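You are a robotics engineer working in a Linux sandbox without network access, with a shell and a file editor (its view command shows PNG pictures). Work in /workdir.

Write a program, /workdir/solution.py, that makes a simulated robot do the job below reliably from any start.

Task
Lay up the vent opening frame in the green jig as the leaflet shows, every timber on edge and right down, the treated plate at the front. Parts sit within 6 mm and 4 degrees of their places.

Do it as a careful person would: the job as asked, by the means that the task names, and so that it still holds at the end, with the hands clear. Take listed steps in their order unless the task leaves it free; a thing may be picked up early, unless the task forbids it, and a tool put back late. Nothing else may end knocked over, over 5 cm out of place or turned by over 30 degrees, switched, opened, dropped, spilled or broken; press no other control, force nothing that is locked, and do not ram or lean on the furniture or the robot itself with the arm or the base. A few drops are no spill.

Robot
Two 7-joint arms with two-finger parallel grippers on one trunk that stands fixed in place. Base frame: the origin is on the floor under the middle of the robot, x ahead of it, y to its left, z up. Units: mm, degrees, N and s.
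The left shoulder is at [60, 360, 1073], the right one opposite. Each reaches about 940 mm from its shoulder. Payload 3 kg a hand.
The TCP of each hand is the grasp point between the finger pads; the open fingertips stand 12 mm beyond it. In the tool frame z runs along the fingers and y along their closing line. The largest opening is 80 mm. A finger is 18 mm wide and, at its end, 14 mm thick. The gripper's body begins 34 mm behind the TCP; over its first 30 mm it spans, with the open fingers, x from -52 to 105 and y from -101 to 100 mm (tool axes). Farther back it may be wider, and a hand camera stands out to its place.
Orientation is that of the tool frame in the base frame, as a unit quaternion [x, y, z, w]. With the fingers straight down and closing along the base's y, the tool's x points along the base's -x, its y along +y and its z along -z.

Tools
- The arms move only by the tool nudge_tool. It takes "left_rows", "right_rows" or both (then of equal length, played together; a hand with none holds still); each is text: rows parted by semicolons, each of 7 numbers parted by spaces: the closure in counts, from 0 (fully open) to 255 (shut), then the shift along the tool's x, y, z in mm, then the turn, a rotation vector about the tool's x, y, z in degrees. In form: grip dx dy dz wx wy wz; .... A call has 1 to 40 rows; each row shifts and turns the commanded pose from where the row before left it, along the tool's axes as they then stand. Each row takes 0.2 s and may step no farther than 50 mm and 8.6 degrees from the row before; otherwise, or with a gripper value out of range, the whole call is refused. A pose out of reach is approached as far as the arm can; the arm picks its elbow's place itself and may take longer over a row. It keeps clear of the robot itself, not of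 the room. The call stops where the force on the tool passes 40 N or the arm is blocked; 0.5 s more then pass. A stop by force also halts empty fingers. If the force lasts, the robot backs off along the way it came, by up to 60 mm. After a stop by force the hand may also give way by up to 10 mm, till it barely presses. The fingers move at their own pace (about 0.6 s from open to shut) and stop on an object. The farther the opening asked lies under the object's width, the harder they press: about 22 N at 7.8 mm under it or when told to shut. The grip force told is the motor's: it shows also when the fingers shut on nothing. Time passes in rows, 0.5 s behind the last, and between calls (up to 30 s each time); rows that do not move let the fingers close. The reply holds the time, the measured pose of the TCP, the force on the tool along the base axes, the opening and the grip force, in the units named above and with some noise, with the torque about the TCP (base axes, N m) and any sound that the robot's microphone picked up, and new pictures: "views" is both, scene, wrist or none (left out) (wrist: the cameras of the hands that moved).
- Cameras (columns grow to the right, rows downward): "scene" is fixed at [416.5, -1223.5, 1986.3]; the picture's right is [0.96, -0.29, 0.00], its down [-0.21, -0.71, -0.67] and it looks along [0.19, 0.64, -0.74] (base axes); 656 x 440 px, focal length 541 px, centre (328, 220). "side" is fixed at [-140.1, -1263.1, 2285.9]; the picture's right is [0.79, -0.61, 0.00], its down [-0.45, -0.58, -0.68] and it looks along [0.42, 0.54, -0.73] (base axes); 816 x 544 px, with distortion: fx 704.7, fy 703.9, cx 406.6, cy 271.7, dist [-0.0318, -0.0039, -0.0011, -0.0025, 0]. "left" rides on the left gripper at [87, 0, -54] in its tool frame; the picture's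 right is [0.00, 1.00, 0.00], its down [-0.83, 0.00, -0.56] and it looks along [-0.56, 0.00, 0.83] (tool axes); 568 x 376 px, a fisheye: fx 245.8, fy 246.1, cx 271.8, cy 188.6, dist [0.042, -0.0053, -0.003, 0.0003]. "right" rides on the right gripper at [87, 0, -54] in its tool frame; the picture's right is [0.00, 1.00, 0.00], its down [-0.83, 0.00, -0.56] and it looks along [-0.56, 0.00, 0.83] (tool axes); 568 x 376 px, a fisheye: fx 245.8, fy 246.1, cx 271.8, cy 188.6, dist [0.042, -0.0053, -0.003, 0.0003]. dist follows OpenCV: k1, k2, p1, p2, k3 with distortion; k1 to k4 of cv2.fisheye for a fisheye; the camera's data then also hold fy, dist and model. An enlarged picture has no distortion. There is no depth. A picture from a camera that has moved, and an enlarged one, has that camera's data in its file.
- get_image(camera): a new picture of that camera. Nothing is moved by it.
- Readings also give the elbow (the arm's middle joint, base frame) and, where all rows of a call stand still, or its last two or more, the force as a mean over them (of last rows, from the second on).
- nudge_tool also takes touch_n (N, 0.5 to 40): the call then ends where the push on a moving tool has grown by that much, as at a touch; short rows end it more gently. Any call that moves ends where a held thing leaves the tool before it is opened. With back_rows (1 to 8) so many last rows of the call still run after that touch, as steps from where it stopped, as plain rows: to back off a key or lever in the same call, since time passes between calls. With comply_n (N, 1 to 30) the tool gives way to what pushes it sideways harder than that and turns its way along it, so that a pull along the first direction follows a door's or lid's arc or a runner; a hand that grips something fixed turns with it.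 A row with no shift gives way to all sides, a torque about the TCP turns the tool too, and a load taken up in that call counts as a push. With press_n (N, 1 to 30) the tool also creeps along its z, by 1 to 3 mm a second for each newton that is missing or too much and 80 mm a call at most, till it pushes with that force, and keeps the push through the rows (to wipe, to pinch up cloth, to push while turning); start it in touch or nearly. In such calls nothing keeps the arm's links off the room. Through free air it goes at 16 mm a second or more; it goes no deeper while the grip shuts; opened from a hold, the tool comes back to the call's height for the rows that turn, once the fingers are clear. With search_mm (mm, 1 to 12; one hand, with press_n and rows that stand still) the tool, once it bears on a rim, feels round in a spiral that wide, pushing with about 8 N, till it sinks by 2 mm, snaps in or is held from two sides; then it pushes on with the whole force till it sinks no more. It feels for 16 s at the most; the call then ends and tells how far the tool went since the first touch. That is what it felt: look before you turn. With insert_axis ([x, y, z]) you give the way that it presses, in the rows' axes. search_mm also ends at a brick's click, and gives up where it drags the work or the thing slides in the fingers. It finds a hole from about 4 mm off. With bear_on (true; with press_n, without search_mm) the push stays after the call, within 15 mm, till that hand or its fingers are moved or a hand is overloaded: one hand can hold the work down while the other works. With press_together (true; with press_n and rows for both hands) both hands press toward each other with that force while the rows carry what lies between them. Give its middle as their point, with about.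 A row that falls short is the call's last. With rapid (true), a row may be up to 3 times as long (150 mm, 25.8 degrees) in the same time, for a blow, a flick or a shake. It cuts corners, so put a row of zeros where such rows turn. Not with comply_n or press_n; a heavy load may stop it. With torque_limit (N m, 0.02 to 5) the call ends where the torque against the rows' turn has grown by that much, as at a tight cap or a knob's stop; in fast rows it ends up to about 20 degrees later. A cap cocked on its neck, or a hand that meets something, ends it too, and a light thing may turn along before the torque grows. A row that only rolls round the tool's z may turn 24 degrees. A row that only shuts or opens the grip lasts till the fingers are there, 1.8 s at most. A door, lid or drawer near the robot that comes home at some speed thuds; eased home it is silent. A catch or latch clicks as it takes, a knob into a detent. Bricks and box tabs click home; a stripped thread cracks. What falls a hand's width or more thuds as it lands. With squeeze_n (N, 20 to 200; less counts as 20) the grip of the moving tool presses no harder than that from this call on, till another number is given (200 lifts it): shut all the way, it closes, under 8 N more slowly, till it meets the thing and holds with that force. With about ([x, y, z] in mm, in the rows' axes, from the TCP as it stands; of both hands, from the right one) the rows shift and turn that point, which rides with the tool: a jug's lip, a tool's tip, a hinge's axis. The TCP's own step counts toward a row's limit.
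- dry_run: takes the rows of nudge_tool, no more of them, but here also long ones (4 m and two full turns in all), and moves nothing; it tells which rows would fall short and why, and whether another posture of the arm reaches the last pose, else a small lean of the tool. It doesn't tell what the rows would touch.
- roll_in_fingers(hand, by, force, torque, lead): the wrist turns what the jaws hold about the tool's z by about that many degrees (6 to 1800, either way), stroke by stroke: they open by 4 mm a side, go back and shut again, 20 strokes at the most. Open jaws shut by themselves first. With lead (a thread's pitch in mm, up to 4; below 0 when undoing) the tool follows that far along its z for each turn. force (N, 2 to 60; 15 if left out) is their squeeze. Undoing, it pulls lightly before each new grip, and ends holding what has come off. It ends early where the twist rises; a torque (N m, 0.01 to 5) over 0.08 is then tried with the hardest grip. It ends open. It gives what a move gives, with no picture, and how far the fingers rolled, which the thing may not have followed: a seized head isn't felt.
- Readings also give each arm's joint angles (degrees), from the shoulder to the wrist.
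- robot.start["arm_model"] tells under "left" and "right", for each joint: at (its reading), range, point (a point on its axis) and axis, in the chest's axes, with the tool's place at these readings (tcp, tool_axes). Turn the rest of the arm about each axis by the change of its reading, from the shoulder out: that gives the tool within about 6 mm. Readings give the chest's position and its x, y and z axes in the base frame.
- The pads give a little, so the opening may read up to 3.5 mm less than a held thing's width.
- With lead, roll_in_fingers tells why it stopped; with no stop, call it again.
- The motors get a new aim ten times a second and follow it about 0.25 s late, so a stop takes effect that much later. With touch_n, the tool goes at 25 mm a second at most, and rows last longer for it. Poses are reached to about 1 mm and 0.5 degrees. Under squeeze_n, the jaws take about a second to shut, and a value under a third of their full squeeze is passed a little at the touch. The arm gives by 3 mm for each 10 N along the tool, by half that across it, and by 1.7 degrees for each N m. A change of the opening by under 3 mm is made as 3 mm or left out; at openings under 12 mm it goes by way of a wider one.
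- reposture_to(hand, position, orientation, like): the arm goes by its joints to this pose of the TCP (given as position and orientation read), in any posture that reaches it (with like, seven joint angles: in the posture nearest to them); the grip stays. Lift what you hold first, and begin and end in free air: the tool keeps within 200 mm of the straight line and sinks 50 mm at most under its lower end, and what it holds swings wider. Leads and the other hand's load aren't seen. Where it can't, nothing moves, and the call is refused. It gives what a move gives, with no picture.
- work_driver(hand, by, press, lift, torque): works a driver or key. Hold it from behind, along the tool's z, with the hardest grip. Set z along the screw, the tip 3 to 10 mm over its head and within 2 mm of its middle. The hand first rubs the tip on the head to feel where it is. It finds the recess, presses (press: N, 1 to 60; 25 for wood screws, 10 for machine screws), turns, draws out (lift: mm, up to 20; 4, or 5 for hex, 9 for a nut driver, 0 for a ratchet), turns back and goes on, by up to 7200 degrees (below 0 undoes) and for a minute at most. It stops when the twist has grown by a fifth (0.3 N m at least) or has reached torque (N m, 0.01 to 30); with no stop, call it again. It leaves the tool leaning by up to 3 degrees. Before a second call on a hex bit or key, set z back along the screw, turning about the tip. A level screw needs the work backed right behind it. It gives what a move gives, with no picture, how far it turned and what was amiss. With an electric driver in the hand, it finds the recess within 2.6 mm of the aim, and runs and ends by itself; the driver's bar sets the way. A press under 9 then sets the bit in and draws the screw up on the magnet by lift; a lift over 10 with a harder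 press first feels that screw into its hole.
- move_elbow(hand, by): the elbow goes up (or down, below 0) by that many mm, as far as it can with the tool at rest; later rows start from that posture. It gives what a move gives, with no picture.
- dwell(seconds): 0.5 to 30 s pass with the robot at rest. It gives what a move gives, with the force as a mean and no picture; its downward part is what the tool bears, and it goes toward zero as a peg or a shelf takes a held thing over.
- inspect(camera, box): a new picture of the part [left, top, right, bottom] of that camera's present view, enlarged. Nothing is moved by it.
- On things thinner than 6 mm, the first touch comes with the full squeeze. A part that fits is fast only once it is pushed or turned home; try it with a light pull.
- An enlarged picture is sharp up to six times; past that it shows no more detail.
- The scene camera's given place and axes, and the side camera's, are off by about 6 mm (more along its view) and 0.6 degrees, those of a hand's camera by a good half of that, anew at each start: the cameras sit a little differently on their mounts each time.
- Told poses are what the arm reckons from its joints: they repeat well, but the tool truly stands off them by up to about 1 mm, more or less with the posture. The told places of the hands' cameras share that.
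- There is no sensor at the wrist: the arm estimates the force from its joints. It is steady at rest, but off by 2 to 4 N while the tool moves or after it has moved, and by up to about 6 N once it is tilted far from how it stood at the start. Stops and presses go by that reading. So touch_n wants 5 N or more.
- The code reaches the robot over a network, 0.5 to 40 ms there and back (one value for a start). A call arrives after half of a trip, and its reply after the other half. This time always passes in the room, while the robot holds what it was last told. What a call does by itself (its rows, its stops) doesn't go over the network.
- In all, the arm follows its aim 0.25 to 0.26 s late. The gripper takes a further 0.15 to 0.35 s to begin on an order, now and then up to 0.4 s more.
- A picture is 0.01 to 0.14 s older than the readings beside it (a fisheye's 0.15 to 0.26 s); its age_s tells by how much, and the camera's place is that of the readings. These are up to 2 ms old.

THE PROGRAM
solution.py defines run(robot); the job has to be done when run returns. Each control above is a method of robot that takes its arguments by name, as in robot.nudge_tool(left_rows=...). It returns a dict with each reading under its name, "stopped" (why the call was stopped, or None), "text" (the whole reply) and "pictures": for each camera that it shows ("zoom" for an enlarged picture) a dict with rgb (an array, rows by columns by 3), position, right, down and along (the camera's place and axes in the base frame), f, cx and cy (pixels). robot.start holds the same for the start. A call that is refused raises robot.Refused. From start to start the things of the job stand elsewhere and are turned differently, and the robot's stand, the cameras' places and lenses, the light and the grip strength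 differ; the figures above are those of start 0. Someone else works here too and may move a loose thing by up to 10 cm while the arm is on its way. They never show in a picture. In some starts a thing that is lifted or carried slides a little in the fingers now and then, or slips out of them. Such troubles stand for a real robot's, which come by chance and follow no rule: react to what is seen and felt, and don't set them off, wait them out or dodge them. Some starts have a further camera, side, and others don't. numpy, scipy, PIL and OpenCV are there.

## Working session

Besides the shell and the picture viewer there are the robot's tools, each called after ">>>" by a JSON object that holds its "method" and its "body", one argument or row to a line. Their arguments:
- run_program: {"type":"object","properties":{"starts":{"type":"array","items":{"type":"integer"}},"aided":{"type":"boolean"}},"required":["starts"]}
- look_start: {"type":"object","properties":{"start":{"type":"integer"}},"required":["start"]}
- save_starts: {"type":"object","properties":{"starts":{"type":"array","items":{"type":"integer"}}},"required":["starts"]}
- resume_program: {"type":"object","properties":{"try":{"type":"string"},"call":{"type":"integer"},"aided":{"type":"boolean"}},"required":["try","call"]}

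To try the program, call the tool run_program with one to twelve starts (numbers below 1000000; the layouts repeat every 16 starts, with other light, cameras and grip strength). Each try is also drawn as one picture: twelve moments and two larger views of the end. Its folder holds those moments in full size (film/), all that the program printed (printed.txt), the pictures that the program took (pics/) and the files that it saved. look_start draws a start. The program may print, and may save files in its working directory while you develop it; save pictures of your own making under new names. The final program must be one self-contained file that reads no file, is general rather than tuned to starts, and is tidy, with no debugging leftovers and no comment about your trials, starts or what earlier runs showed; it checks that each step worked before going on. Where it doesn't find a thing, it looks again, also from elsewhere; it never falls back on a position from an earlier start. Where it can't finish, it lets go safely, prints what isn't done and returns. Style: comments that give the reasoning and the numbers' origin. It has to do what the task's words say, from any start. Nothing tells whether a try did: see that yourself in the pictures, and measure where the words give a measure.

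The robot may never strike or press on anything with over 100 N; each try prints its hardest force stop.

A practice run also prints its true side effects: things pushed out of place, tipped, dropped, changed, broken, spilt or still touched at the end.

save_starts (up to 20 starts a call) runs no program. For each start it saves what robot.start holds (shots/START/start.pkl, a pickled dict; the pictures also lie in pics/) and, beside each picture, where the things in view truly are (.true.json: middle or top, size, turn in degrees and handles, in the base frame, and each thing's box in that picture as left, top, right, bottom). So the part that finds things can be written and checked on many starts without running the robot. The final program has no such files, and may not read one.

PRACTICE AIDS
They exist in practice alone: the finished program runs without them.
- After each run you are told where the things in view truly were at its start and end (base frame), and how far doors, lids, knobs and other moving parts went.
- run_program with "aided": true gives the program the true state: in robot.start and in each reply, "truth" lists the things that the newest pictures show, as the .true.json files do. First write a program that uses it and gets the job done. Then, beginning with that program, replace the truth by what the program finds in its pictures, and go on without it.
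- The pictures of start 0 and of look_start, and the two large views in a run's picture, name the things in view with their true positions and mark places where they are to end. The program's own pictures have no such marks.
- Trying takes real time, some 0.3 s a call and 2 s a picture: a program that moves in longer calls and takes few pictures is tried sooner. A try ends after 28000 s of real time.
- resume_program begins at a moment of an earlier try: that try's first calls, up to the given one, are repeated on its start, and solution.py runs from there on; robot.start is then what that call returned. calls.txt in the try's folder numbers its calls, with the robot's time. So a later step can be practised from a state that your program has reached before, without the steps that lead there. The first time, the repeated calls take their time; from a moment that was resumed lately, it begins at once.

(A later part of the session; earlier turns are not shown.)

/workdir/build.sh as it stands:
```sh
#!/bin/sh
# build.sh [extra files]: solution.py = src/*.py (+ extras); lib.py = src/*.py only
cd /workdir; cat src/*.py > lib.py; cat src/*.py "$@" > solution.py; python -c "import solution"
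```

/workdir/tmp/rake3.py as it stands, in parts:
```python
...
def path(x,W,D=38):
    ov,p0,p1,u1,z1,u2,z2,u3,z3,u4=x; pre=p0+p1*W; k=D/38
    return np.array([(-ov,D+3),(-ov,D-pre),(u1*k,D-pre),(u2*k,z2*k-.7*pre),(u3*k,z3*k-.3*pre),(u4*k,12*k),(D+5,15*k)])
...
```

```bash
cd /workdir && cat > tmp/ext.py <<'E'
import glob, cv2, numpy as np, os
rows=[]
for d in sorted(glob.glob('/workdir/shots/10??')):
    o=[os.path.basename(d)]
    for c in ('right','left'):
        im=cv2.imread(f'{d}/pics/000_{c}.png')[...,::-1].astype(np.float32)
        a=im[20:230,120:430]
        L=np.log(a+12); m=np.median(L.reshape(-1,3)-L.reshape(-1,3)[:,1:2],0)
        g=a.mean(-1); noise=np.median(abs(g-cv2.GaussianBlur(g,(0,0),1.0)))
        s1=cv2.GaussianBlur(g,(0,0),0.7); s2=cv2.GaussianBlur(g,(0,0),2)
        gr=lambda x:np.percentile(np.hypot(cv2.Sobel(x,-1,1,0),cv2.Sobel(x,-1,0,1)),99.5)
        o.append(f"{c[0]} br {np.median(g):4.0f} sat {(a.max(-1)>250).mean():.2f} r {m[0]:+.2f} b {m[2]:+.2f} n {noise:.1f} sh {gr(s1)/gr(s2):.2f}")
    print(*o,sep=' | ')
E
python tmp/ext.py
```

```text
1000 | r br  135 sat 0.02 r +0.11 b -0.16 n 1.4 sh 1.86 | l br  132 sat 0.01 r +0.09 b -0.11 n 1.6 sh 1.79
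1001 | r br  137 sat 0.00 r +0.08 b -0.12 n 1.5 sh 1.59 | l br  161 sat 0.14 r +0.10 b -0.16 n 2.0 sh 1.84
1002 | r br  119 sat 0.00 r +0.09 b -0.12 n 1.2 sh 1.97 | l br  167 sat 0.17 r +0.08 b -0.16 n 1.4 sh 1.92
1003 | r br  107 sat 0.00 r +0.14 b -0.21 n 1.1 sh 1.82 | l br  107 sat 0.00 r +0.09 b -0.17 n 1.0 sh 1.68
1004 | r br  144 sat 0.11 r +0.12 b -0.17 n 1.5 sh 1.82 | l br  123 sat 0.00 r +0.11 b -0.22 n 1.4 sh 1.50
1005 | r br  163 sat 0.01 r +0.10 b -0.07 n 1.7 sh 1.60 | l br  139 sat 0.00 r +0.09 b -0.11 n 1.0 sh 1.72
1006 | r br  116 sat 0.01 r +0.14 b -0.22 n 1.5 sh 1.91 | l br   89 sat 0.00 r +0.11 b -0.19 n 1.2 sh 1.52
1007 | r br  119 sat 0.00 r +0.16 b -0.21 n 1.0 sh 1.66 | l br  113 sat 0.00 r +0.13 b -0.21 n 1.2 sh 1.60
1008 | r br  146 sat 0.00 r +0.08 b -0.11 n 1.3 sh 1.89 | l br  140 sat 0.00 r +0.04 b -0.11 n 1.3 sh 1.67
1009 | r br  109 sat 0.00 r +0.14 b -0.18 n 1.6 sh 1.83 | l br  118 sat 0.00 r +0.12 b -0.19 n 1.2 sh 1.66
1010 | r br  128 sat 0.00 r +0.07 b -0.09 n 1.4 sh 2.04 | l br  123 sat 0.00 r +0.10 b -0.17 n 1.1 sh 1.64
1011 | r br  138 sat 0.01 r +0.10 b -0.16 n 1.5 sh 1.57 | l br  139 sat 0.05 r +0.13 b -0.22 n 1.2 sh 1.70
1012 | r br  130 sat 0.03 r +0.13 b -0.18 n 1.9 sh 1.77 | l br  111 sat 0.00 r +0.12 b -0.22 n 1.1 sh 1.68
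1013 | r br  113 sat 0.00 r +0.10 b -0.14 n 2.0 sh 1.83 | l br  108 sat 0.00 r +0.11 b -0.17 n 1.3 sh 1.60
1014 | r br  151 sat 0.00 r +0.05 b -0.13 n 1.2 sh 1.76 | l br  162 sat 0.05 r +0.14 b -0.21 n 1.6 sh 1.65
1015 | r br  114 sat 0.00 r +0.15 b -0.19 n 1.5 sh 1.58 | l br  123 sat 0.00 r +0.08 b -0.16 n 1.2 sh 1.63
1016 | r br  128 sat 0.00 r +0.10 b -0.17 n 1.1 sh 1.58 | l br  141 sat 0.06 r +0.10 b -0.20 n 1.3 sh 1.80
1017 | r br  138 sat 0.00 r +0.10 b -0.16 n 1.2 sh 1.88 | l br  138 sat 0.00 r +0.10 b -0.15 n 1.1 sh 1.63
1018 | r br  146 sat 0.00 r +0.09 b -0.15 n 1.7 sh 1.67 | l br  151 sat 0.01 r +0.05 b -0.11 n 1.0 sh 1.63
1019 | r br  162 sat 0.00 r +0.10 b -0.14 n 2.3 sh 1.91 | l br  158 sat 0.06 r +0.13 b -0.19 n 1.4 sh 1.75
1020 | r br  113 sat 0.00 r +0.12 b -0.18 n 1.3 sh 1.97 | l br  128 sat 0.00 r +0.11 b -0.24 n 1.1 sh 1.71
1021 | r br  143 sat 0.00 r +0.11 b -0.15 n 1.2 sh 2.05 | l br  142 sat 0.00 r +0.16 b -0.24 n 1.8 sh 1.92
1022 | r br  141 sat 0.02 r +0.04 b -0.12 n 2.0 sh 1.93 | l br  128 sat 0.00 r +0.08 b -0.15 n 1.5 sh 1.54
1023 | r br  121 sat 0.00 r +0.12 b -0.16 n 0.9 sh 1.74 | l br  123 sat 0.00 r +0.09 b -0.19 n 1.2 sh 1.68
1024 | r br  132 sat 0.01 r +0.13 b -0.14 n 1.2 sh 1.73 | l br  147 sat 0.05 r +0.10 b -0.15 n 1.6 sh 1.77
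1025 | r br  119 sat 0.00 r +0.12 b -0.16 n 1.2 sh 1.70 | l br  142 sat 0.04 r +0.09 b -0.16 n 1.5 sh 1.71
1026 | r br  153 sat 0.01 r +0.10 b -0.12 n 1.8 sh 1.87 | l br  163 sat 0.04 r +0.10 b -0.16 n 1.4 sh 1.63
1027 | r br  123 sat 0.00 r +0.10 b -0.17 n 0.9 sh 1.76 | l br  122 sat 0.00 r +0.11 b -0.23 n 1.3 sh 1.65
1028 | r br  118 sat 0.00 r +0.07 b -0.11 n 0.8 sh 1.66 | l br  164 sat 0.07 r +0.09 b -0.17 n 0.9 sh 1.54
1029 | r br  102 sat 0.00 r +0.12 b -0.18 n 1.6 sh 1.82 | l br  115 sat 0.00 r +0.07 b -0.15 n 1.3 sh 1.65
1030 | r br  123 sat 0.00 r +0.08 b -0.16 n 1.7 sh 1.64 | l br  136 sat 0.01 r +0.09 b -0.18 n 1.6 sh 1.83
1031 | r br  117 sat 0.00 r +0.08 b -0.14 n 1.4 sh 1.88 | l br  122 sat 0.00 r +0.12 b -0.17 n 1.3 sh 1.69
1032 | r br  117 sat 0.00 r +0.07 b -0.12 n 1.6 sh 1.61 | l br  130 sat 0.00 r +0.09 b -0.17 n 1.8 sh 1.58
1033 | r br  135 sat 0.00 r +0.07 b -0.12 n 1.1 sh 1.86 | l br  163 sat 0.08 r +0.00 b -0.11 n 1.2 sh 1.61
1034 | r br  144 sat 0.06 r +0.15 b -0.16 n 1.5 sh 1.56 | l br  136 sat 0.07 r +0.15 b -0.17 n 1.3 sh 1.84
1035 | r br  155 sat 0.02 r +0.03 b -0.10 n 2.1 sh 1.88 | l br  146 sat 0.07 r +0.09 b -0.19 n 1.8 sh 1.70
1036 | r br  132 sat 0.00 r +0.10 b -0.13 n 1.4 sh 1.66 | l br  124 sat 0.00 r +0.12 b -0.19 n 1.6 sh 1.74
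1037 | r br  155 sat 0.04 r +0.08 b -0.13 n 1.4 sh 1.85 | l br  159 sat 0.07 r +0.11 b -0.18 n 1.5 sh 1.68
1038 | r br  138 sat 0.03 r +0.10 b -0.15 n 1.0 sh 1.69 | l br  145 sat 0.02 r +0.09 b -0.18 n 1.4 sh 1.54
1039 | r br  147 sat 0.12 r +0.10 b -0.12 n 1.9 sh 2.00 | l br  103 sat 0.00 r +0.10 b -0.14 n 1.2 sh 1.74
```

```bash
cd /workdir && ./build.sh tmp/dbg.py && wc -l solution.py
```

```text
2298 solution.py
```

>>> {"method": "run_program", "body": {
  "starts": [85,1001,1002,1004,1006,1007,1019,1021,1033,1034,1035,1039],
  "aided": true
}}

```text
start 85: the program ran to its end; ended at 938 s after 503 calls; force stops 0; side effects: none; picture: runs/051_start85/film.png
truly, at the start (base frame, mm): treated sole plate middle [768.0, 262.0, 844.0], turned -1.0 degrees; top plate middle [734.0, -561.0, 844.0], turned -3.0 degrees; king stud middle [634.0, 177.0, 844.0], turned 6.0 degrees; king stud middle [829.0, -491.0, 844.0], turned -1.0 degrees; header piece middle [687.0, 349.0, 844.0], turned -1.0 degrees; header piece middle [717.0, -626.0, 844.0], turned 0.0 degrees; jack stud middle [600.0, 447.0, 844.0], turned -4.0 degrees; jack stud middle [932.0, 429.0, 844.0], turned -4.0 degrees; cripple block middle [843.0, 194.0, 844.0], turned -2.0 degrees; cripple block middle [624.0, -466.0, 844.0], turned -8.0 degrees; cripple block middle [517.0, -496.0, 844.0], turned 1.0 degrees; rough sill middle [649.0, -697.0, 844.0], turned -3.0 degrees
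truly, at the end (base frame, mm): treated sole plate middle [548.0, -151.0, 862.0], turned -90.0 degrees; top plate middle [873.0, -149.0, 862.0], turned 90.0 degrees; king stud middle [711.0, 72.0, 862.0], turned 0.0 degrees; king stud middle [712.0, -373.0, 862.0], turned 0.0 degrees; header piece middle [796.0, -149.0, 862.0], turned 90.0 degrees; header piece middle [834.0, -149.0, 862.0], turned 90.0 degrees; jack stud middle [673.0, 33.0, 862.0], turned 0.0 degrees; jack stud middle [671.0, -333.0, 862.0], turned 0.0 degrees; cripple block middle [603.0, -150.0, 862.0], turned 0.0 degrees; cripple block middle [603.0, -294.0, 862.0], turned -1.0 degrees; cripple block middle [602.0, -6.0, 862.0], turned 0.0 degrees; rough sill middle [659.0, -149.0, 862.0], turned 90.0 degrees
The frame is laid up.
[503] END 855s real, 108 views, open 0

start 1001: the program ran to its end; ended at 950 s after 507 calls; force stops 0; side effects: none; picture: runs/051_start1001/film.png
truly, at the start (base frame, mm): treated sole plate middle [778.0, 270.0, 844.0], turned 3.0 degrees; top plate middle [684.0, -545.0, 844.0], turned -1.0 degrees; king stud middle [588.0, 170.0, 844.0], turned 2.0 degrees; king stud middle [835.0, -478.0, 844.0], turned 1.0 degrees; header piece middle [690.0, 343.0, 844.0], turned 2.0 degrees; header piece middle [711.0, -641.0, 844.0], turned 0.0 degrees; jack stud middle [564.0, 446.0, 844.0], turned -24.0 degrees; jack stud middle [783.0, 458.0, 844.0], turned -27.0 degrees; cripple block middle [818.0, 184.0, 844.0], turned 9.0 degrees; cripple block middle [621.0, -479.0, 844.0], turned -8.0 degrees; cripple block middle [488.0, -470.0, 844.0], turned -18.0 degrees; rough sill middle [655.0, -743.0, 844.0], turned 1.0 degrees
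truly, at the end (base frame, mm): treated sole plate middle [548.0, -150.0, 862.0], turned -90.0 degrees; top plate middle [872.0, -149.0, 862.0], turned 90.0 degrees; king stud middle [710.0, 73.0, 862.0], turned 0.0 degrees; king stud middle [711.0, -372.0, 862.0], turned 0.0 degrees; header piece middle [796.0, -150.0, 862.0], turned 90.0 degrees; header piece middle [834.0, -150.0, 862.0], turned 90.0 degrees; jack stud middle [672.0, 35.0, 862.0], turned 0.0 degrees; jack stud middle [671.0, -333.0, 862.0], turned 0.0 degrees; cripple block middle [602.0, -4.0, 862.0], turned 0.0 degrees; cripple block middle [602.0, -295.0, 862.0], turned 0.0 degrees; cripple block middle [603.0, -149.0, 862.0], turned 0.0 degrees; rough sill middle [659.0, -148.0, 862.0], turned 90.0 degrees
The frame is laid up.
[507] END 883s real, 108 views, open 0

start 1002: the program ran to its end; ended at 944 s after 504 calls; force stops 0; side effects: none; picture: runs/051_start1002/film.png
truly, at the start (base frame, mm): treated sole plate middle [732.0, 265.0, 844.0], turned -1.0 degrees; top plate middle [785.0, -557.0, 844.0], turned -4.0 degrees; king stud middle [631.0, 188.0, 844.0], turned -1.0 degrees; king stud middle [837.0, -472.0, 844.0], turned 0.0 degrees; header piece middle [690.0, 335.0, 844.0], turned -1.0 degrees; header piece middle [700.0, -650.0, 844.0], turned 0.0 degrees; jack stud middle [546.0, 427.0, 844.0], turned -3.0 degrees; jack stud middle [801.0, 447.0, 844.0], turned -21.0 degrees; cripple block middle [845.0, 188.0, 844.0], turned -6.0 degrees; cripple block middle [635.0, -463.0, 844.0], turned -1.0 degrees; cripple block middle [487.0, -489.0, 844.0], turned 3.0 degrees; rough sill middle [665.0, -742.0, 844.0], turned 7.0 degrees
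truly, at the end (base frame, mm): treated sole plate middle [548.0, -150.0, 862.0], turned -90.0 degrees; top plate middle [872.0, -150.0, 862.0], turned -90.0 degrees; king stud middle [711.0, 73.0, 862.0], turned 0.0 degrees; king stud middle [711.0, -372.0, 862.0], turned 0.0 degrees; header piece middle [796.0, -150.0, 862.0], turned 90.0 degrees; header piece middle [834.0, -149.0, 862.0], turned 90.0 degrees; jack stud middle [671.0, 34.0, 862.0], turned 0.0 degrees; jack stud middle [671.0, -333.0, 862.0], turned 0.0 degrees; cripple block middle [604.0, -150.0, 862.0], turned 0.0 degrees; cripple block middle [602.0, -295.0, 862.0], turned 0.0 degrees; cripple block middle [602.0, -5.0, 862.0], turned 0.0 degrees; rough sill middle [659.0, -148.0, 862.0], turned 90.0 degrees
The frame is laid up.
[504] END 852s real, 108 views, open 0

start 1004: the program ran to its end; ended at 937 s after 509 calls; force stops 0; side effects: none; picture: runs/051_start1004/film.png
truly, at the start (base frame, mm): treated sole plate middle [751.0, 264.0, 844.0], turned -2.0 degrees; top plate middle [745.0, -565.0, 844.0], turned -3.0 degrees; king stud middle [647.0, 184.0, 844.0], turned 7.0 degrees; king stud middle [818.0, -466.0, 844.0], turned 0.0 degrees; header piece middle [789.0, 334.0, 844.0], turned 0.0 degrees; header piece middle [698.0, -653.0, 844.0], turned 0.0 degrees; jack stud middle [560.0, 426.0, 844.0], turned -13.0 degrees; jack stud middle [920.0, 440.0, 844.0], turned -18.0 degrees; cripple block middle [850.0, 186.0, 844.0], turned -14.0 degrees; cripple block middle [612.0, -469.0, 844.0], turned -1.0 degrees; cripple block middle [485.0, -488.0, 844.0], turned -6.0 degrees; rough sill middle [746.0, -711.0, 844.0], turned 1.0 degrees
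truly, at the end (base frame, mm): treated sole plate middle [548.0, -149.0, 862.0], turned -90.0 degrees; top plate middle [872.0, -150.0, 862.0], turned 90.0 degrees; king stud middle [710.0, 73.0, 862.0], turned 0.0 degrees; king stud middle [711.0, -372.0, 862.0], turned 0.0 degrees; header piece middle [794.0, -150.0, 862.0], turned 90.0 degrees; header piece middle [833.0, -150.0, 862.0], turned 90.0 degrees; jack stud middle [672.0, 33.0, 862.0], turned 0.0 degrees; jack stud middle [672.0, -333.0, 862.0], turned 0.0 degrees; cripple block middle [603.0, -150.0, 862.0], turned 0.0 degrees; cripple block middle [603.0, -294.0, 862.0], turned -1.0 degrees; cripple block middle [602.0, -5.0, 862.0], turned 1.0 degrees; rough sill middle [659.0, -149.0, 862.0], turned 90.0 degrees
The frame is laid up.
[509] END 871s real, 108 views, open 0

start 1006: the program ran to its end; ended at 959 s after 511 calls; force stops 0; side effects: none; picture: runs/051_start1006/film.png
truly, at the start (base frame, mm): treated sole plate middle [699.0, 250.0, 844.0], turned 1.0 degrees; top plate middle [840.0, -547.0, 844.0], turned 1.0 degrees; king stud middle [600.0, 189.0, 844.0], turned -1.0 degrees; king stud middle [830.0, -472.0, 844.0], turned 1.0 degrees; header piece middle [644.0, 350.0, 844.0], turned 0.0 degrees; header piece middle [813.0, -627.0, 844.0], turned 6.0 degrees; jack stud middle [602.0, 417.0, 844.0], turned -2.0 degrees; jack stud middle [878.0, 444.0, 844.0], turned -7.0 degrees; cripple block middle [873.0, 189.0, 844.0], turned 5.0 degrees; cripple block middle [615.0, -483.0, 844.0], turned 7.0 degrees; cripple block middle [509.0, -543.0, 844.0], turned -9.0 degrees; rough sill middle [706.0, -735.0, 844.0], turned 5.0 degrees
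truly, at the end (base frame, mm): treated sole plate middle [548.0, -150.0, 862.0], turned -90.0 degrees; top plate middle [872.0, -149.0, 862.0], turned 90.0 degrees; king stud middle [711.0, 73.0, 862.0], turned 0.0 degrees; king stud middle [711.0, -372.0, 862.0], turned 0.0 degrees; header piece middle [796.0, -149.0, 862.0], turned 90.0 degrees; header piece middle [834.0, -150.0, 862.0], turned 90.0 degrees; jack stud middle [671.0, 34.0, 862.0], turned 0.0 degrees; jack stud middle [672.0, -333.0, 862.0], turned 0.0 degrees; cripple block middle [602.0, -151.0, 862.0], turned 0.0 degrees; cripple block middle [603.0, -295.0, 862.0], turned 0.0 degrees; cripple block middle [602.0, -5.0, 862.0], turned 0.0 degrees; rough sill middle [658.0, -148.0, 862.0], turned 90.0 degrees
The frame is laid up.
[511] END 887s real, 109 views, open 0

start 1007: the program ran to its end; ended at 931 s after 508 calls; force stops 0; side effects: none; picture: runs/051_start1007/film.png
truly, at the start (base frame, mm): treated sole plate middle [770.0, 258.0, 844.0], turned 4.0 degrees; top plate middle [774.0, -551.0, 844.0], turned 2.0 degrees; king stud middle [640.0, 178.0, 844.0], turned -1.0 degrees; king stud middle [826.0, -473.0, 844.0], turned -1.0 degrees; header piece middle [700.0, 347.0, 844.0], turned 2.0 degrees; header piece middle [768.0, -645.0, 844.0], turned 2.0 degrees; jack stud middle [560.0, 448.0, 844.0], turned -18.0 degrees; jack stud middle [857.0, 454.0, 844.0], turned 28.0 degrees; cripple block middle [873.0, 173.0, 844.0], turned 1.0 degrees; cripple block middle [609.0, -481.0, 844.0], turned -9.0 degrees; cripple block middle [480.0, -497.0, 844.0], turned -2.0 degrees; rough sill middle [768.0, -729.0, 844.0], turned -8.0 degrees
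truly, at the end (base frame, mm): treated sole plate middle [548.0, -151.0, 862.0], turned -90.0 degrees; top plate middle [873.0, -149.0, 862.0], turned 90.0 degrees; king stud middle [711.0, 73.0, 862.0], turned 0.0 degrees; king stud middle [712.0, -373.0, 862.0], turned 0.0 degrees; header piece middle [796.0, -150.0, 862.0], turned 90.0 degrees; header piece middle [834.0, -148.0, 862.0], turned 90.0 degrees; jack stud middle [672.0, 33.0, 862.0], turned 0.0 degrees; jack stud middle [673.0, -334.0, 862.0], turned 0.0 degrees; cripple block middle [604.0, -150.0, 862.0], turned 0.0 degrees; cripple block middle [602.0, -295.0, 862.0], turned -1.0 degrees; cripple block middle [602.0, -6.0, 862.0], turned 0.0 degrees; rough sill middle [660.0, -150.0, 862.0], turned 90.0 degrees
The frame is laid up.
[508] END 851s real, 108 views, open 0

start 1019: the program ran to its end; ended at 931 s after 508 calls; force stops 0; side effects: none; picture: runs/051_start1019/film.png
truly, at the start (base frame, mm): treated sole plate middle [694.0, 262.0, 844.0], turned -2.0 degrees; top plate middle [774.0, -552.0, 844.0], turned 2.0 degrees; king stud middle [635.0, 190.0, 844.0], turned 0.0 degrees; king stud middle [823.0, -470.0, 844.0], turned -1.0 degrees; header piece middle [652.0, 335.0, 844.0], turned 0.0 degrees; header piece middle [821.0, -637.0, 844.0], turned 3.0 degrees; jack stud middle [608.0, 408.0, 844.0], turned -3.0 degrees; jack stud middle [844.0, 454.0, 844.0], turned 9.0 degrees; cripple block middle [847.0, 170.0, 844.0], turned -13.0 degrees; cripple block middle [593.0, -463.0, 844.0], turned 1.0 degrees; cripple block middle [482.0, -466.0, 844.0], turned 0.0 degrees; rough sill middle [684.0, -742.0, 844.0], turned 9.0 degrees
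truly, at the end (base frame, mm): treated sole plate middle [548.0, -150.0, 862.0], turned -90.0 degrees; top plate middle [872.0, -150.0, 862.0], turned 90.0 degrees; king stud middle [710.0, 73.0, 862.0], turned 0.0 degrees; king stud middle [711.0, -371.0, 862.0], turned 0.0 degrees; header piece middle [796.0, -150.0, 862.0], turned 90.0 degrees; header piece middle [834.0, -149.0, 862.0], turned 90.0 degrees; jack stud middle [671.0, 33.0, 862.0], turned 0.0 degrees; jack stud middle [672.0, -333.0, 862.0], turned 0.0 degrees; cripple block middle [603.0, -150.0, 862.0], turned 0.0 degrees; cripple block middle [603.0, -294.0, 862.0], turned 0.0 degrees; cripple block middle [602.0, -6.0, 862.0], turned 0.0 degrees; rough sill middle [659.0, -149.0, 862.0], turned 90.0 degrees
The frame is laid up.
[508] END 834s real, 108 views, open 0

start 1021: the program ran to its end; ended at 968 s after 524 calls; force stops 0; side effects: none; picture: runs/051_start1021/film.png
truly, at the start (base frame, mm): treated sole plate middle [704.0, 265.0, 844.0], turned 0.0 degrees; top plate middle [732.0, -538.0, 844.0], turned 0.0 degrees; king stud middle [651.0, 188.0, 844.0], turned -4.0 degrees; king stud middle [849.0, -461.0, 844.0], turned 0.0 degrees; header piece middle [732.0, 334.0, 844.0], turned -3.0 degrees; header piece middle [763.0, -601.0, 844.0], turned -2.0 degrees; jack stud middle [610.0, 461.0, 844.0], turned 16.0 degrees; jack stud middle [879.0, 433.0, 844.0], turned 20.0 degrees; cripple block middle [913.0, 172.0, 844.0], turned -6.0 degrees; cripple block middle [629.0, -461.0, 844.0], turned 0.0 degrees; cripple block middle [523.0, -478.0, 844.0], turned 11.0 degrees; rough sill middle [624.0, -740.0, 844.0], turned 13.0 degrees
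truly, at the end (base frame, mm): treated sole plate middle [548.0, -150.0, 862.0], turned -90.0 degrees; top plate middle [873.0, -151.0, 862.0], turned -90.0 degrees; king stud middle [710.0, 73.0, 862.0], turned 0.0 degrees; king stud middle [712.0, -372.0, 862.0], turned 0.0 degrees; header piece middle [796.0, -149.0, 862.0], turned 90.0 degrees; header piece middle [834.0, -148.0, 862.0], turned 90.0 degrees; jack stud middle [671.0, 34.0, 862.0], turned 0.0 degrees; jack stud middle [671.0, -334.0, 863.0], turned 0.0 degrees; cripple block middle [602.0, -5.0, 862.0], turned 0.0 degrees; cripple block middle [602.0, -295.0, 862.0], turned 0.0 degrees; cripple block middle [604.0, -150.0, 862.0], turned 0.0 degrees; rough sill middle [659.0, -151.0, 862.0], turned 90.0 degrees
The frame is laid up.
[524] END 901s real, 110 views, open 0

start 1033: the program ran to its end; ended at 921 s after 504 calls; force stops 0; side effects: none; picture: runs/051_start1033/film.png
truly, at the start (base frame, mm): treated sole plate middle [778.0, 270.0, 844.0], turned 3.0 degrees; top plate middle [684.0, -545.0, 844.0], turned -1.0 degrees; king stud middle [588.0, 170.0, 844.0], turned 2.0 degrees; king stud middle [835.0, -478.0, 844.0], turned 1.0 degrees; header piece middle [690.0, 343.0, 844.0], turned 2.0 degrees; header piece middle [711.0, -641.0, 844.0], turned 0.0 degrees; jack stud middle [564.0, 446.0, 844.0], turned -24.0 degrees; jack stud middle [783.0, 458.0, 844.0], turned -27.0 degrees; cripple block middle [818.0, 184.0, 844.0], turned 9.0 degrees; cripple block middle [621.0, -479.0, 844.0], turned -8.0 degrees; cripple block middle [488.0, -470.0, 844.0], turned -18.0 degrees; rough sill middle [655.0, -743.0, 844.0], turned 1.0 degrees
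truly, at the end (base frame, mm): treated sole plate middle [548.0, -150.0, 862.0], turned -90.0 degrees; top plate middle [873.0, -149.0, 862.0], turned 90.0 degrees; king stud middle [711.0, 73.0, 862.0], turned 0.0 degrees; king stud middle [712.0, -372.0, 862.0], turned 0.0 degrees; header piece middle [795.0, -148.0, 862.0], turned 90.0 degrees; header piece middle [834.0, -150.0, 862.0], turned 90.0 degrees; jack stud middle [671.0, 35.0, 862.0], turned 0.0 degrees; jack stud middle [673.0, -333.0, 862.0], turned 0.0 degrees; cripple block middle [602.0, -5.0, 862.0], turned 0.0 degrees; cripple block middle [602.0, -294.0, 862.0], turned -1.0 degrees; cripple block middle [603.0, -150.0, 862.0], turned 0.0 degrees; rough sill middle [659.0, -149.0, 862.0], turned 90.0 degrees
The frame is laid up.
[504] END 855s real, 108 views, open 0

start 1034: the program ran to its end; ended at 934 s after 506 calls; force stops 0; side effects: none; picture: runs/051_start1034/film.png
truly, at the start (base frame, mm): treated sole plate middle [732.0, 265.0, 844.0], turned -1.0 degrees; top plate middle [785.0, -557.0, 844.0], turned -4.0 degrees; king stud middle [631.0, 188.0, 844.0], turned -1.0 degrees; king stud middle [837.0, -472.0, 844.0], turned 0.0 degrees; header piece middle [690.0, 335.0, 844.0], turned -1.0 degrees; header piece middle [700.0, -650.0, 844.0], turned 0.0 degrees; jack stud middle [546.0, 427.0, 844.0], turned -3.0 degrees; jack stud middle [801.0, 447.0, 844.0], turned -21.0 degrees; cripple block middle [845.0, 188.0, 844.0], turned -6.0 degrees; cripple block middle [635.0, -463.0, 844.0], turned -1.0 degrees; cripple block middle [487.0, -489.0, 844.0], turned 3.0 degrees; rough sill middle [665.0, -742.0, 844.0], turned 7.0 degrees
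truly, at the end (base frame, mm): treated sole plate middle [548.0, -150.0, 862.0], turned -90.0 degrees; top plate middle [872.0, -149.0, 862.0], turned -90.0 degrees; king stud middle [710.0, 73.0, 862.0], turned 0.0 degrees; king stud middle [711.0, -372.0, 862.0], turned 0.0 degrees; header piece middle [795.0, -149.0, 862.0], turned 90.0 degrees; header piece middle [834.0, -149.0, 862.0], turned 90.0 degrees; jack stud middle [673.0, 34.0, 862.0], turned 0.0 degrees; jack stud middle [671.0, -333.0, 862.0], turned 0.0 degrees; cripple block middle [603.0, -150.0, 862.0], turned 1.0 degrees; cripple block middle [603.0, -295.0, 862.0], turned 0.0 degrees; cripple block middle [602.0, -5.0, 862.0], turned 0.0 degrees; rough sill middle [660.0, -150.0, 862.0], turned 90.0 degrees
The frame is laid up.
[506] END 831s real, 108 views, open 0

start 1035: the program ran to its end; ended at 954 s after 509 calls; force stops 0; side effects: none; picture: runs/051_start1035/film.png
truly, at the start (base frame, mm): treated sole plate middle [694.0, 262.0, 844.0], turned -2.0 degrees; top plate middle [774.0, -552.0, 844.0], turned 2.0 degrees; king stud middle [635.0, 190.0, 844.0], turned 0.0 degrees; king stud middle [823.0, -470.0, 844.0], turned -1.0 degrees; header piece middle [652.0, 335.0, 844.0], turned 0.0 degrees; header piece middle [821.0, -637.0, 844.0], turned 3.0 degrees; jack stud middle [608.0, 408.0, 844.0], turned -3.0 degrees; jack stud middle [844.0, 454.0, 844.0], turned 9.0 degrees; cripple block middle [847.0, 170.0, 844.0], turned -13.0 degrees; cripple block middle [593.0, -463.0, 844.0], turned 1.0 degrees; cripple block middle [482.0, -466.0, 844.0], turned 0.0 degrees; rough sill middle [684.0, -742.0, 844.0], turned 9.0 degrees
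truly, at the end (base frame, mm): treated sole plate middle [548.0, -151.0, 862.0], turned -90.0 degrees; top plate middle [872.0, -150.0, 862.0], turned 90.0 degrees; king stud middle [711.0, 73.0, 862.0], turned 0.0 degrees; king stud middle [711.0, -373.0, 862.0], turned 0.0 degrees; header piece middle [796.0, -151.0, 862.0], turned 90.0 degrees; header piece middle [834.0, -149.0, 862.0], turned 90.0 degrees; jack stud middle [673.0, 33.0, 862.0], turned 0.0 degrees; jack stud middle [673.0, -334.0, 862.0], turned 0.0 degrees; cripple block middle [602.0, -150.0, 862.0], turned 0.0 degrees; cripple block middle [603.0, -294.0, 862.0], turned 0.0 degrees; cripple block middle [602.0, -6.0, 862.0], turned 0.0 degrees; rough sill middle [659.0, -152.0, 862.0], turned 90.0 degrees
The frame is laid up.
[509] END 852s real, 108 views, open 0

start 1039: the program ran to its end; ended at 1021 s after 543 calls; force stops 0; side effects: none; picture: runs/051_start1039/film.png
truly, at the start (base frame, mm): treated sole plate middle [770.0, 258.0, 844.0], turned 4.0 degrees; top plate middle [775.0, -551.0, 844.0], turned 2.0 degrees; king stud middle [640.0, 178.0, 844.0], turned -1.0 degrees; king stud middle [826.0, -473.0, 844.0], turned -1.0 degrees; header piece middle [699.0, 347.0, 844.0], turned 2.0 degrees; header piece middle [768.0, -644.0, 844.0], turned 2.0 degrees; jack stud middle [560.0, 448.0, 844.0], turned -18.0 degrees; jack stud middle [857.0, 454.0, 844.0], turned 28.0 degrees; cripple block middle [873.0, 173.0, 844.0], turned 1.0 degrees; cripple block middle [609.0, -481.0, 844.0], turned -9.0 degrees; cripple block middle [480.0, -497.0, 844.0], turned -2.0 degrees; rough sill middle [768.0, -729.0, 844.0], turned -8.0 degrees
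truly, at the end (base frame, mm): treated sole plate middle [548.0, -150.0, 862.0], turned -90.0 degrees; top plate middle [872.0, -149.0, 862.0], turned 90.0 degrees; king stud middle [710.0, 73.0, 862.0], turned 0.0 degrees; king stud middle [711.0, -373.0, 862.0], turned 0.0 degrees; header piece middle [796.0, -151.0, 862.0], turned -90.0 degrees; header piece middle [834.0, -149.0, 862.0], turned 90.0 degrees; jack stud middle [674.0, 35.0, 862.0], turned 0.0 degrees; jack stud middle [674.0, -334.0, 862.0], turned 0.0 degrees; cripple block middle [603.0, -149.0, 862.0], turned -1.0 degrees; cripple block middle [603.0, -295.0, 862.0], turned 0.0 degrees; cripple block middle [603.0, -5.0, 862.0], turned 0.0 degrees; rough sill middle [658.0, -148.0, 862.0], turned 90.0 degrees
Looking again, as a timber slipped from the fingers
The frame is laid up.
[287] MISHAP a timber slipped from the fingers [-112.  351.   94.]
[543] END 911s real, 115 views, open 0
```

```bash
cd /workdir && ./build.sh && cp solution.py tmp/solution_051.py && cp -r src tmp/src_v5 && cat src/f_plan.py
```

```text
# ---------------------------------------------------------------- planning

DIP = 12.0                      # how deep an end is set in before it is pushed home
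SHORT = 27.0                    # room for an open finger between a timber and its neighbour
LEANS = range(-30, 31, 5)       # of a hand that grips, about its closing line
DEPTHS = (18, 12, 8, 4)         # of its TCP under the top of the timber
HEADROOM = 24.0                 # under a carried timber, which may slide in the fingers


class Slot:
    """A timber's place in the jig, and the way into it.

    The end that points toward goes in first, at the height entry, where the timber first
    meets something; it is then aside by so many mm from the wall that it comes to lie beside.
    """

    def __init__(self, step, kind, x, y, toward, beside, entry, aside):
        self.step, self.kind, self.toward, self.beside = step, kind, toward, beside
        self.entry, self.aside = entry, aside
        self.sideways = np.cross(Z, toward)
        self.box = Box.timber(kind, Pose((x, y, HIGH / 2), axes_from(toward, self.sideways)))
        self.shaft = Box(self.box.pose.shifted(HIGH * Z), self.box.half + (0, 0, HIGH - 5))
        # Leading by two dips keeps the other end a dip clear. A cripple's far end is free.
        self.tilt = 0.0 if kind == "cripple" else np.degrees(2 * DIP / LENGTH[kind])
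        self.home = toward if kind == "cripple" else beside     # the way in which it can slide

    def posed(self, flip, roll, height, along=0.0, across=0.0, tilt=0.0):
        """The timber on its way in. It rolls toward the robot where the arm is too short."""
        foot = self.box.pose.p * (1, 1, 0)
        pose = self.box.pose @ Pose(R=turn(Z, flip))
        pose = pose.turned(Y, -roll, foot - X * THICK / 2)
        pose = pose.turned(self.sideways, tilt, foot + self.toward * self.box.half[0] + Z * DIP)
        return pose.shifted(Z * height + along * self.toward + across * self.beside)

    def holds(self, timber):
        """Whether the timber sits here: within 6 mm and 4 degrees, less what the eye may err."""
        return (np.linalg.norm(timber.pose.p - self.box.pose.p) < 5 and self.aligned(timber, 3)
                and timber.heights()[1] < HIGH + 4)

    def aligned(self, timber, degrees):
        cosines = abs(np.diag(self.box.pose.R.T @ timber.pose.R))
        return timber.kind == self.kind and cosines.min() > np.cos(np.radians(degrees))

    def lacks(self, timber):
        """How far the timber has yet to slide to be home; 0 if that wouldn't bring it here."""
        way = self.box.pose.p - timber.pose.p
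        short = way @ self.home
        near = 0 < short < 60 and np.linalg.norm(way - short * self.home) < 7
        return short if near and self.aligned(timber, 15) else 0

    def overhang(self, timber):
        """How far the timber has to slide lengthwise for a raised end to drop in; or else 0."""
        along, across, up = self.box.pose.local(timber.pose.p)
        near = abs(along) < self.box.half[0] and abs(across) < 60 and up > 4
        return along if near and self.aligned(timber, 15) else 0


# In the leaflet's order. The places follow from the jig, with 1 mm of play at every joint.
SLOTS = [Slot(1, "sole plate", -162, 0, Y, -X, RIM, 0),
         Slot(2, "top plate", 162, 0, -Y, X, RIM, 3),
         Slot(3, "king stud", 0, -222, -X, -Y, HIGH, 3),
         Slot(3, "king stud", 0, 222, -X, Y, HIGH, 3),
         Slot(4, "header", 123, 0, -Y, X, HIGH, 4),
         Slot(5, "header", 84, 0, -Y, X, HIGH, 4),
         Slot(6, "jack stud", -39, 183, -X, Y, HIGH, 4),
         Slot(6, "jack stud", -39, -183, -X, -Y, HIGH, 4),
         Slot(7, "cripple", -107, 144, -X, Y, HIGH, 4),
         Slot(7, "cripple", -107, -144, -X, -Y, HIGH, 4),
         Slot(8, "cripple", -107, 0, -X, 0 * Y, HIGH, 0),
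         Slot(9, "sill", -52, 0, -Y, -X, HIGH, 4)]
FRAME = [slot.box for slot in SLOTS]

Grasp = collections.namedtuple("Grasp", "cost tool opening")   # the tool in the timber's frame


class Carry(collections.namedtuple("Carry", "cost arm timber grasp goal slot flip roll short way",
                                   defaults=(None, 0, 0, 0, None))):
    """A timber is lifted, and taken to above its slot or to a free spot."""

    def contact(self):
        return self.timber.pose @ self.grasp.tool

    def end(self):
        return self.goal.p

    def room(self):
        last = self.slot.posed(self.flip, self.roll, 0) if self.slot else self.goal
        return (lift(self.timber) + hand_boxes(self.contact(), self.grasp.opening)
                + [self.timber.at(last)] + hand_boxes(last @ self.grasp.tool, self.grasp.opening))


def upright(timber):
    """The pose of the same timber, its axes relabelled so that z doesn't point down."""
    return timber.pose @ Pose(R=turn(X, 180 * (timber.pose.R[2, 2] < 0)))


def face_up(timber):
    """In the timber's frame, axes whose z stands on the face to grip it from, and its size in them.

    That is its top edge, but a cripple fits the jaws however it lies.
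    """
    axis = abs(timber.pose.R[2]).argmax() if timber.kind == "cripple" else 2
    axes = np.roll(np.eye(3), axis - 2, 0) @ turn(X, 180 * (timber.pose.R[2, axis] < 0))
    return Pose(R=axes), abs(axes.T) @ timber.half


def lift(timber):
    """The room that it takes to lift the timber."""
    return [timber.shifted(height * Z) for height in (12, 40, 80)]


def grasps(arm, timber, solids, leans=LEANS):
    """The grasps by which the arm can lift the timber, cheapest first.

    A deep grip from straight above the middle is best. Leaning the hand and gripping off the
    middle gain reach.
    """
    face, half = face_up(timber)
    up = (timber.pose @ face).R[:, 2]
    if up[2] < 0.55 or gaps(lift(timber), solids).min() < -4:
        return []
    found = []
    for across in np.flatnonzero(half[:2] < 38):
        width, length = 2 * half[across], 2 * half[1 - across]
        # The pads hold about 0.12 N m against swinging.
        offsets = [u for u in (0, -10, 10, -20, 20, -28, 28)
                   if abs(u) * LENGTH[timber.kind] * WEIGHT < 90 and abs(u) < length / 2 - 12]
        options = []
        for spin, lean, depth, offset in itertools.product((0, 180), leans, DEPTHS, offsets):
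            tool = (face @ Pose(R=turn(Z, 90 * (1 - across) + spin))
                    @ Pose((offset, 0, half[2] - depth), DOWN @ turn(Y, lean)))
            pose = timber.pose @ tool
            if pose.R[2, 2] < -0.6 and arm.reaches(pose) and arm.reaches(pose.shifted(70 * Z)):
                cost = 0.4 * abs(lean) + 18 - depth + 4 * max(12 - depth, 0) + 0.6 * abs(offset)
                options.append((cost + 0.1 * (width - THICK), tool, pose, pose.shifted(35 * up)))
        for play in (14, 9, 6):
            if not options:
                break
            opening = min(width + play, 80)
            costs, tools, poses, before = zip(*options)
            room = np.minimum(hand_room(poses, opening, solids), hand_room(before, opening, solids))
            # The fingers' backs may ease a neighbour aside by a little, but their tips must fit.
            free = (room > (0.5, 0.5, -3, -3, 3, 3, 3, 3, 3)).all(1)
            free &= hand_room(poses, opening, [timber])[:, 4:].min(1) > 3
            found += [Grasp(costs[i] + 0.5 * (14 - play) + 3 * max(4 - room[i, 2:4].min(), 0),
                            tools[i], opening) for i in np.flatnonzero(free)]
            options = list(itertools.compress(options, ~free))
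    return sorted(found, key=lambda grasp: grasp.cost)


def release_height(tool, solids, opening):
    """How far above this pose the hand must stay, as its fingers don't fit between timbers."""
    free = hand_room([tool.shifted(h * Z) for h in range(45)], opening, solids).min(1) > 2
    return free.argmax() if free.any() else np.inf


def effort(arm, timber, grasp, goal):
    """The cost of a grasp, and of carrying and turning the timber with it."""
    first, last = (arm.twist((pose @ grasp.tool).R) for pose in (timber.pose, goal))
    return (grasp.cost + 0.1 * abs(first - last) + 0.02 * abs(first)
            + 0.1 * np.linalg.norm(goal.p - timber.pose.p)
            + 0.03 * np.linalg.norm(goal.p - arm.shoulder))


def into_slot(arm, timber, options, slot, solids):
    """The plans that take the timber straight to the slot, if that is free.

    Where a neighbour leaves no room for a finger, the timber is stood a finger's width short
    of its place, to be pushed home. Where there is no room for that either, its neighbours
    guide it down the last bit.
    """
    if gaps([slot.shaft], solids).min() < -4:
        return
    slides = gaps([slot.shaft.shifted(-SHORT * slot.home)], solids).min() > -4
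    for grasp, flip in itertools.product(options, (0, 180)):
        opening = min(round(timber.at(Pose()).extent(grasp.tool.R[:, 1])) + 10, 80)
        for short, roll in itertools.product((0, SHORT)[:1 + slides],
                                             (0, 3, 6, 9, 12) if slot.toward[1] else (0,)):
            above, rest = (slot.posed(flip, roll, *place).shifted(-short * slot.home) for place in
                           ((slot.entry + HEADROOM + 5, -4, -slot.aside, slot.tilt), (0,)))
            if arm.reaches(above @ grasp.tool) and arm.reaches(rest @ grasp.tool):
                drop = release_height(rest @ grasp.tool, solids, opening)
                if drop < (1 if slides else 30):
                    cost = effort(arm, timber, grasp, above) + 1.5 * roll + 0.5 * drop + 0.7 * short
                    yield Carry(cost, arm, timber, grasp, above, slot, flip, roll, short)
                    break


def free_spots(timber, solids, area, helper):
    """Where the timber could be put down, each with a price; the nearer the helper arm the less.

    They lie on the bench beside the jig. If that is full, the vent block serves as a shelf.
    """
    face, half = face_up(timber)
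    (x0, y0), (x1, y1) = area
    headings = (0, -15, 15, -30, 30, 90)
    places = [((x, y, BENCH), heading) for x in np.arange(x0, x1, 20) for y in np.arange(y0, y1, 15)
              for heading in headings if abs(y) > BOARD[1] + 30] + [((16, 0, RIM), 90)]
    spots = [timber.at(Pose(foot + half[2] * Z, turn(Z, heading)) @ face.inv())
             for foot, heading in places]
    things = [solid for solid in solids if solid is not TABLE]
    room = np.concatenate([gaps(spots[i:i + 500], things).min(1)
                           for i in range(0, len(spots), 500)])
    room[-1] = gaps(spots[-1:], [solid for solid in solids if solid not in FIXED]).min()
    # Within 740 mm of its shoulder, an arm takes a timber from straight above.
    middles = np.array([spot.pose.p for spot in spots])
    prices = 2 * np.maximum(np.linalg.norm((middles - helper.shoulder)[:, :2], axis=1) - 740, 0)
    prices += 2 * np.maximum(35 - room, 0)
    prices += 1.5 * np.maximum(x0 + 100 - middles[:, 0], 0)     # a fall there may end on the floor
    prices[-1] += 150
    order = np.argsort(prices + 0.1 * np.linalg.norm(middles - timber.pose.p, axis=1))
    return [(prices[i], spots[i]) for i in order if room[i] > 14]


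def onto_spots(arm, timber, options, spots, solids):
    """The best few plans that put the timber down, for each of up to 20 well separated spots."""
    def plans(price, spot):
        for grasp, flip in itertools.product(options[:12], (0, 180)):
            over = 180 * ((spot.pose @ grasp.tool).R[2, 2] > 0)     # the held end goes on top
            goal = spot.pose.turned(Z, flip, spot.pose.p) @ Pose(R=turn(X, over))
            down = goal @ grasp.tool
            if (down.R[2, 2] < -0.55 and arm.reaches(down) and arm.reaches(down.shifted(130 * Z))
                    and hand_room([down], grasp.opening, solids).min() > 4):
                yield Carry(price + effort(arm, timber, grasp, goal), arm, timber, grasp, goal)

    found = {}
    for price, spot in spots:
        cell = (*np.rint(spot.pose.p / 50), *np.rint(1.5 * spot.pose.R[0]))
        if len(found) < 20 and cell not in found and (some := list(plans(price, spot))):
            found[cell] = sorted(some, key=lambda plan: plan.cost)[:3]
    return sum(found.values(), [])


def route(arm, timber, tool, goal, solids):
    """The timber's poses from where it is to above the goal, as low as is safe.

    It turns before it travels if it can: across the rows it has the most to rest on. To
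    swing clear of the leaflet it may first have to be drawn toward the robot. One from the
    front goes inward first, so that it wouldn't fall off the bench.
    """
    def raised(pose, level):
        return pose.shifted(Z * max(level - timber.at(pose).heights()[0], 0))

    def clear(one, other):
        tools = [arm.between(one @ tool, other @ tool, part) for part in np.linspace(0, 1, 25)]
        sagging = [timber.at((t @ tool.inv()).shifted((9 - HEADROOM) * Z)) for t in tools]
        return (all(map(arm.reaches, tools)) and gaps(sagging, solids).min() > 8
                and hand_room(tools, width, solids).min() > 8)

    width = round(timber.at(Pose()).extent(tool.R[:, 1]))
    lowest = max(timber.heights()[0] + HEADROOM, BENCH + 2 * HEADROOM)
    levels = {round(max(solid.heights()[1] + HEADROOM, lowest)) for solid in solids}
    pulls = {min(timber.pose.p[0] + 90, 0), 0, 70, 140}
    ways = [(level + max(0.8 * pull, 0.1 * pull) + part, level, pull, part)
            for level, pull, part in itertools.product(levels, pulls, (0, 0.5, 1))]
    for _, level, pull, part in sorted(ways):
        start, end = raised(timber.pose, level), raised(goal, level)
        back = start.shifted(-pull * X)
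        middle = raised(Pose([*(back.p + part * (end.p - back.p))[:2], 0], end.R), level)
        if clear(back, middle) and clear(middle, end) and (not pull or clear(start, back)):
            return start, back, middle, end
    return None
```

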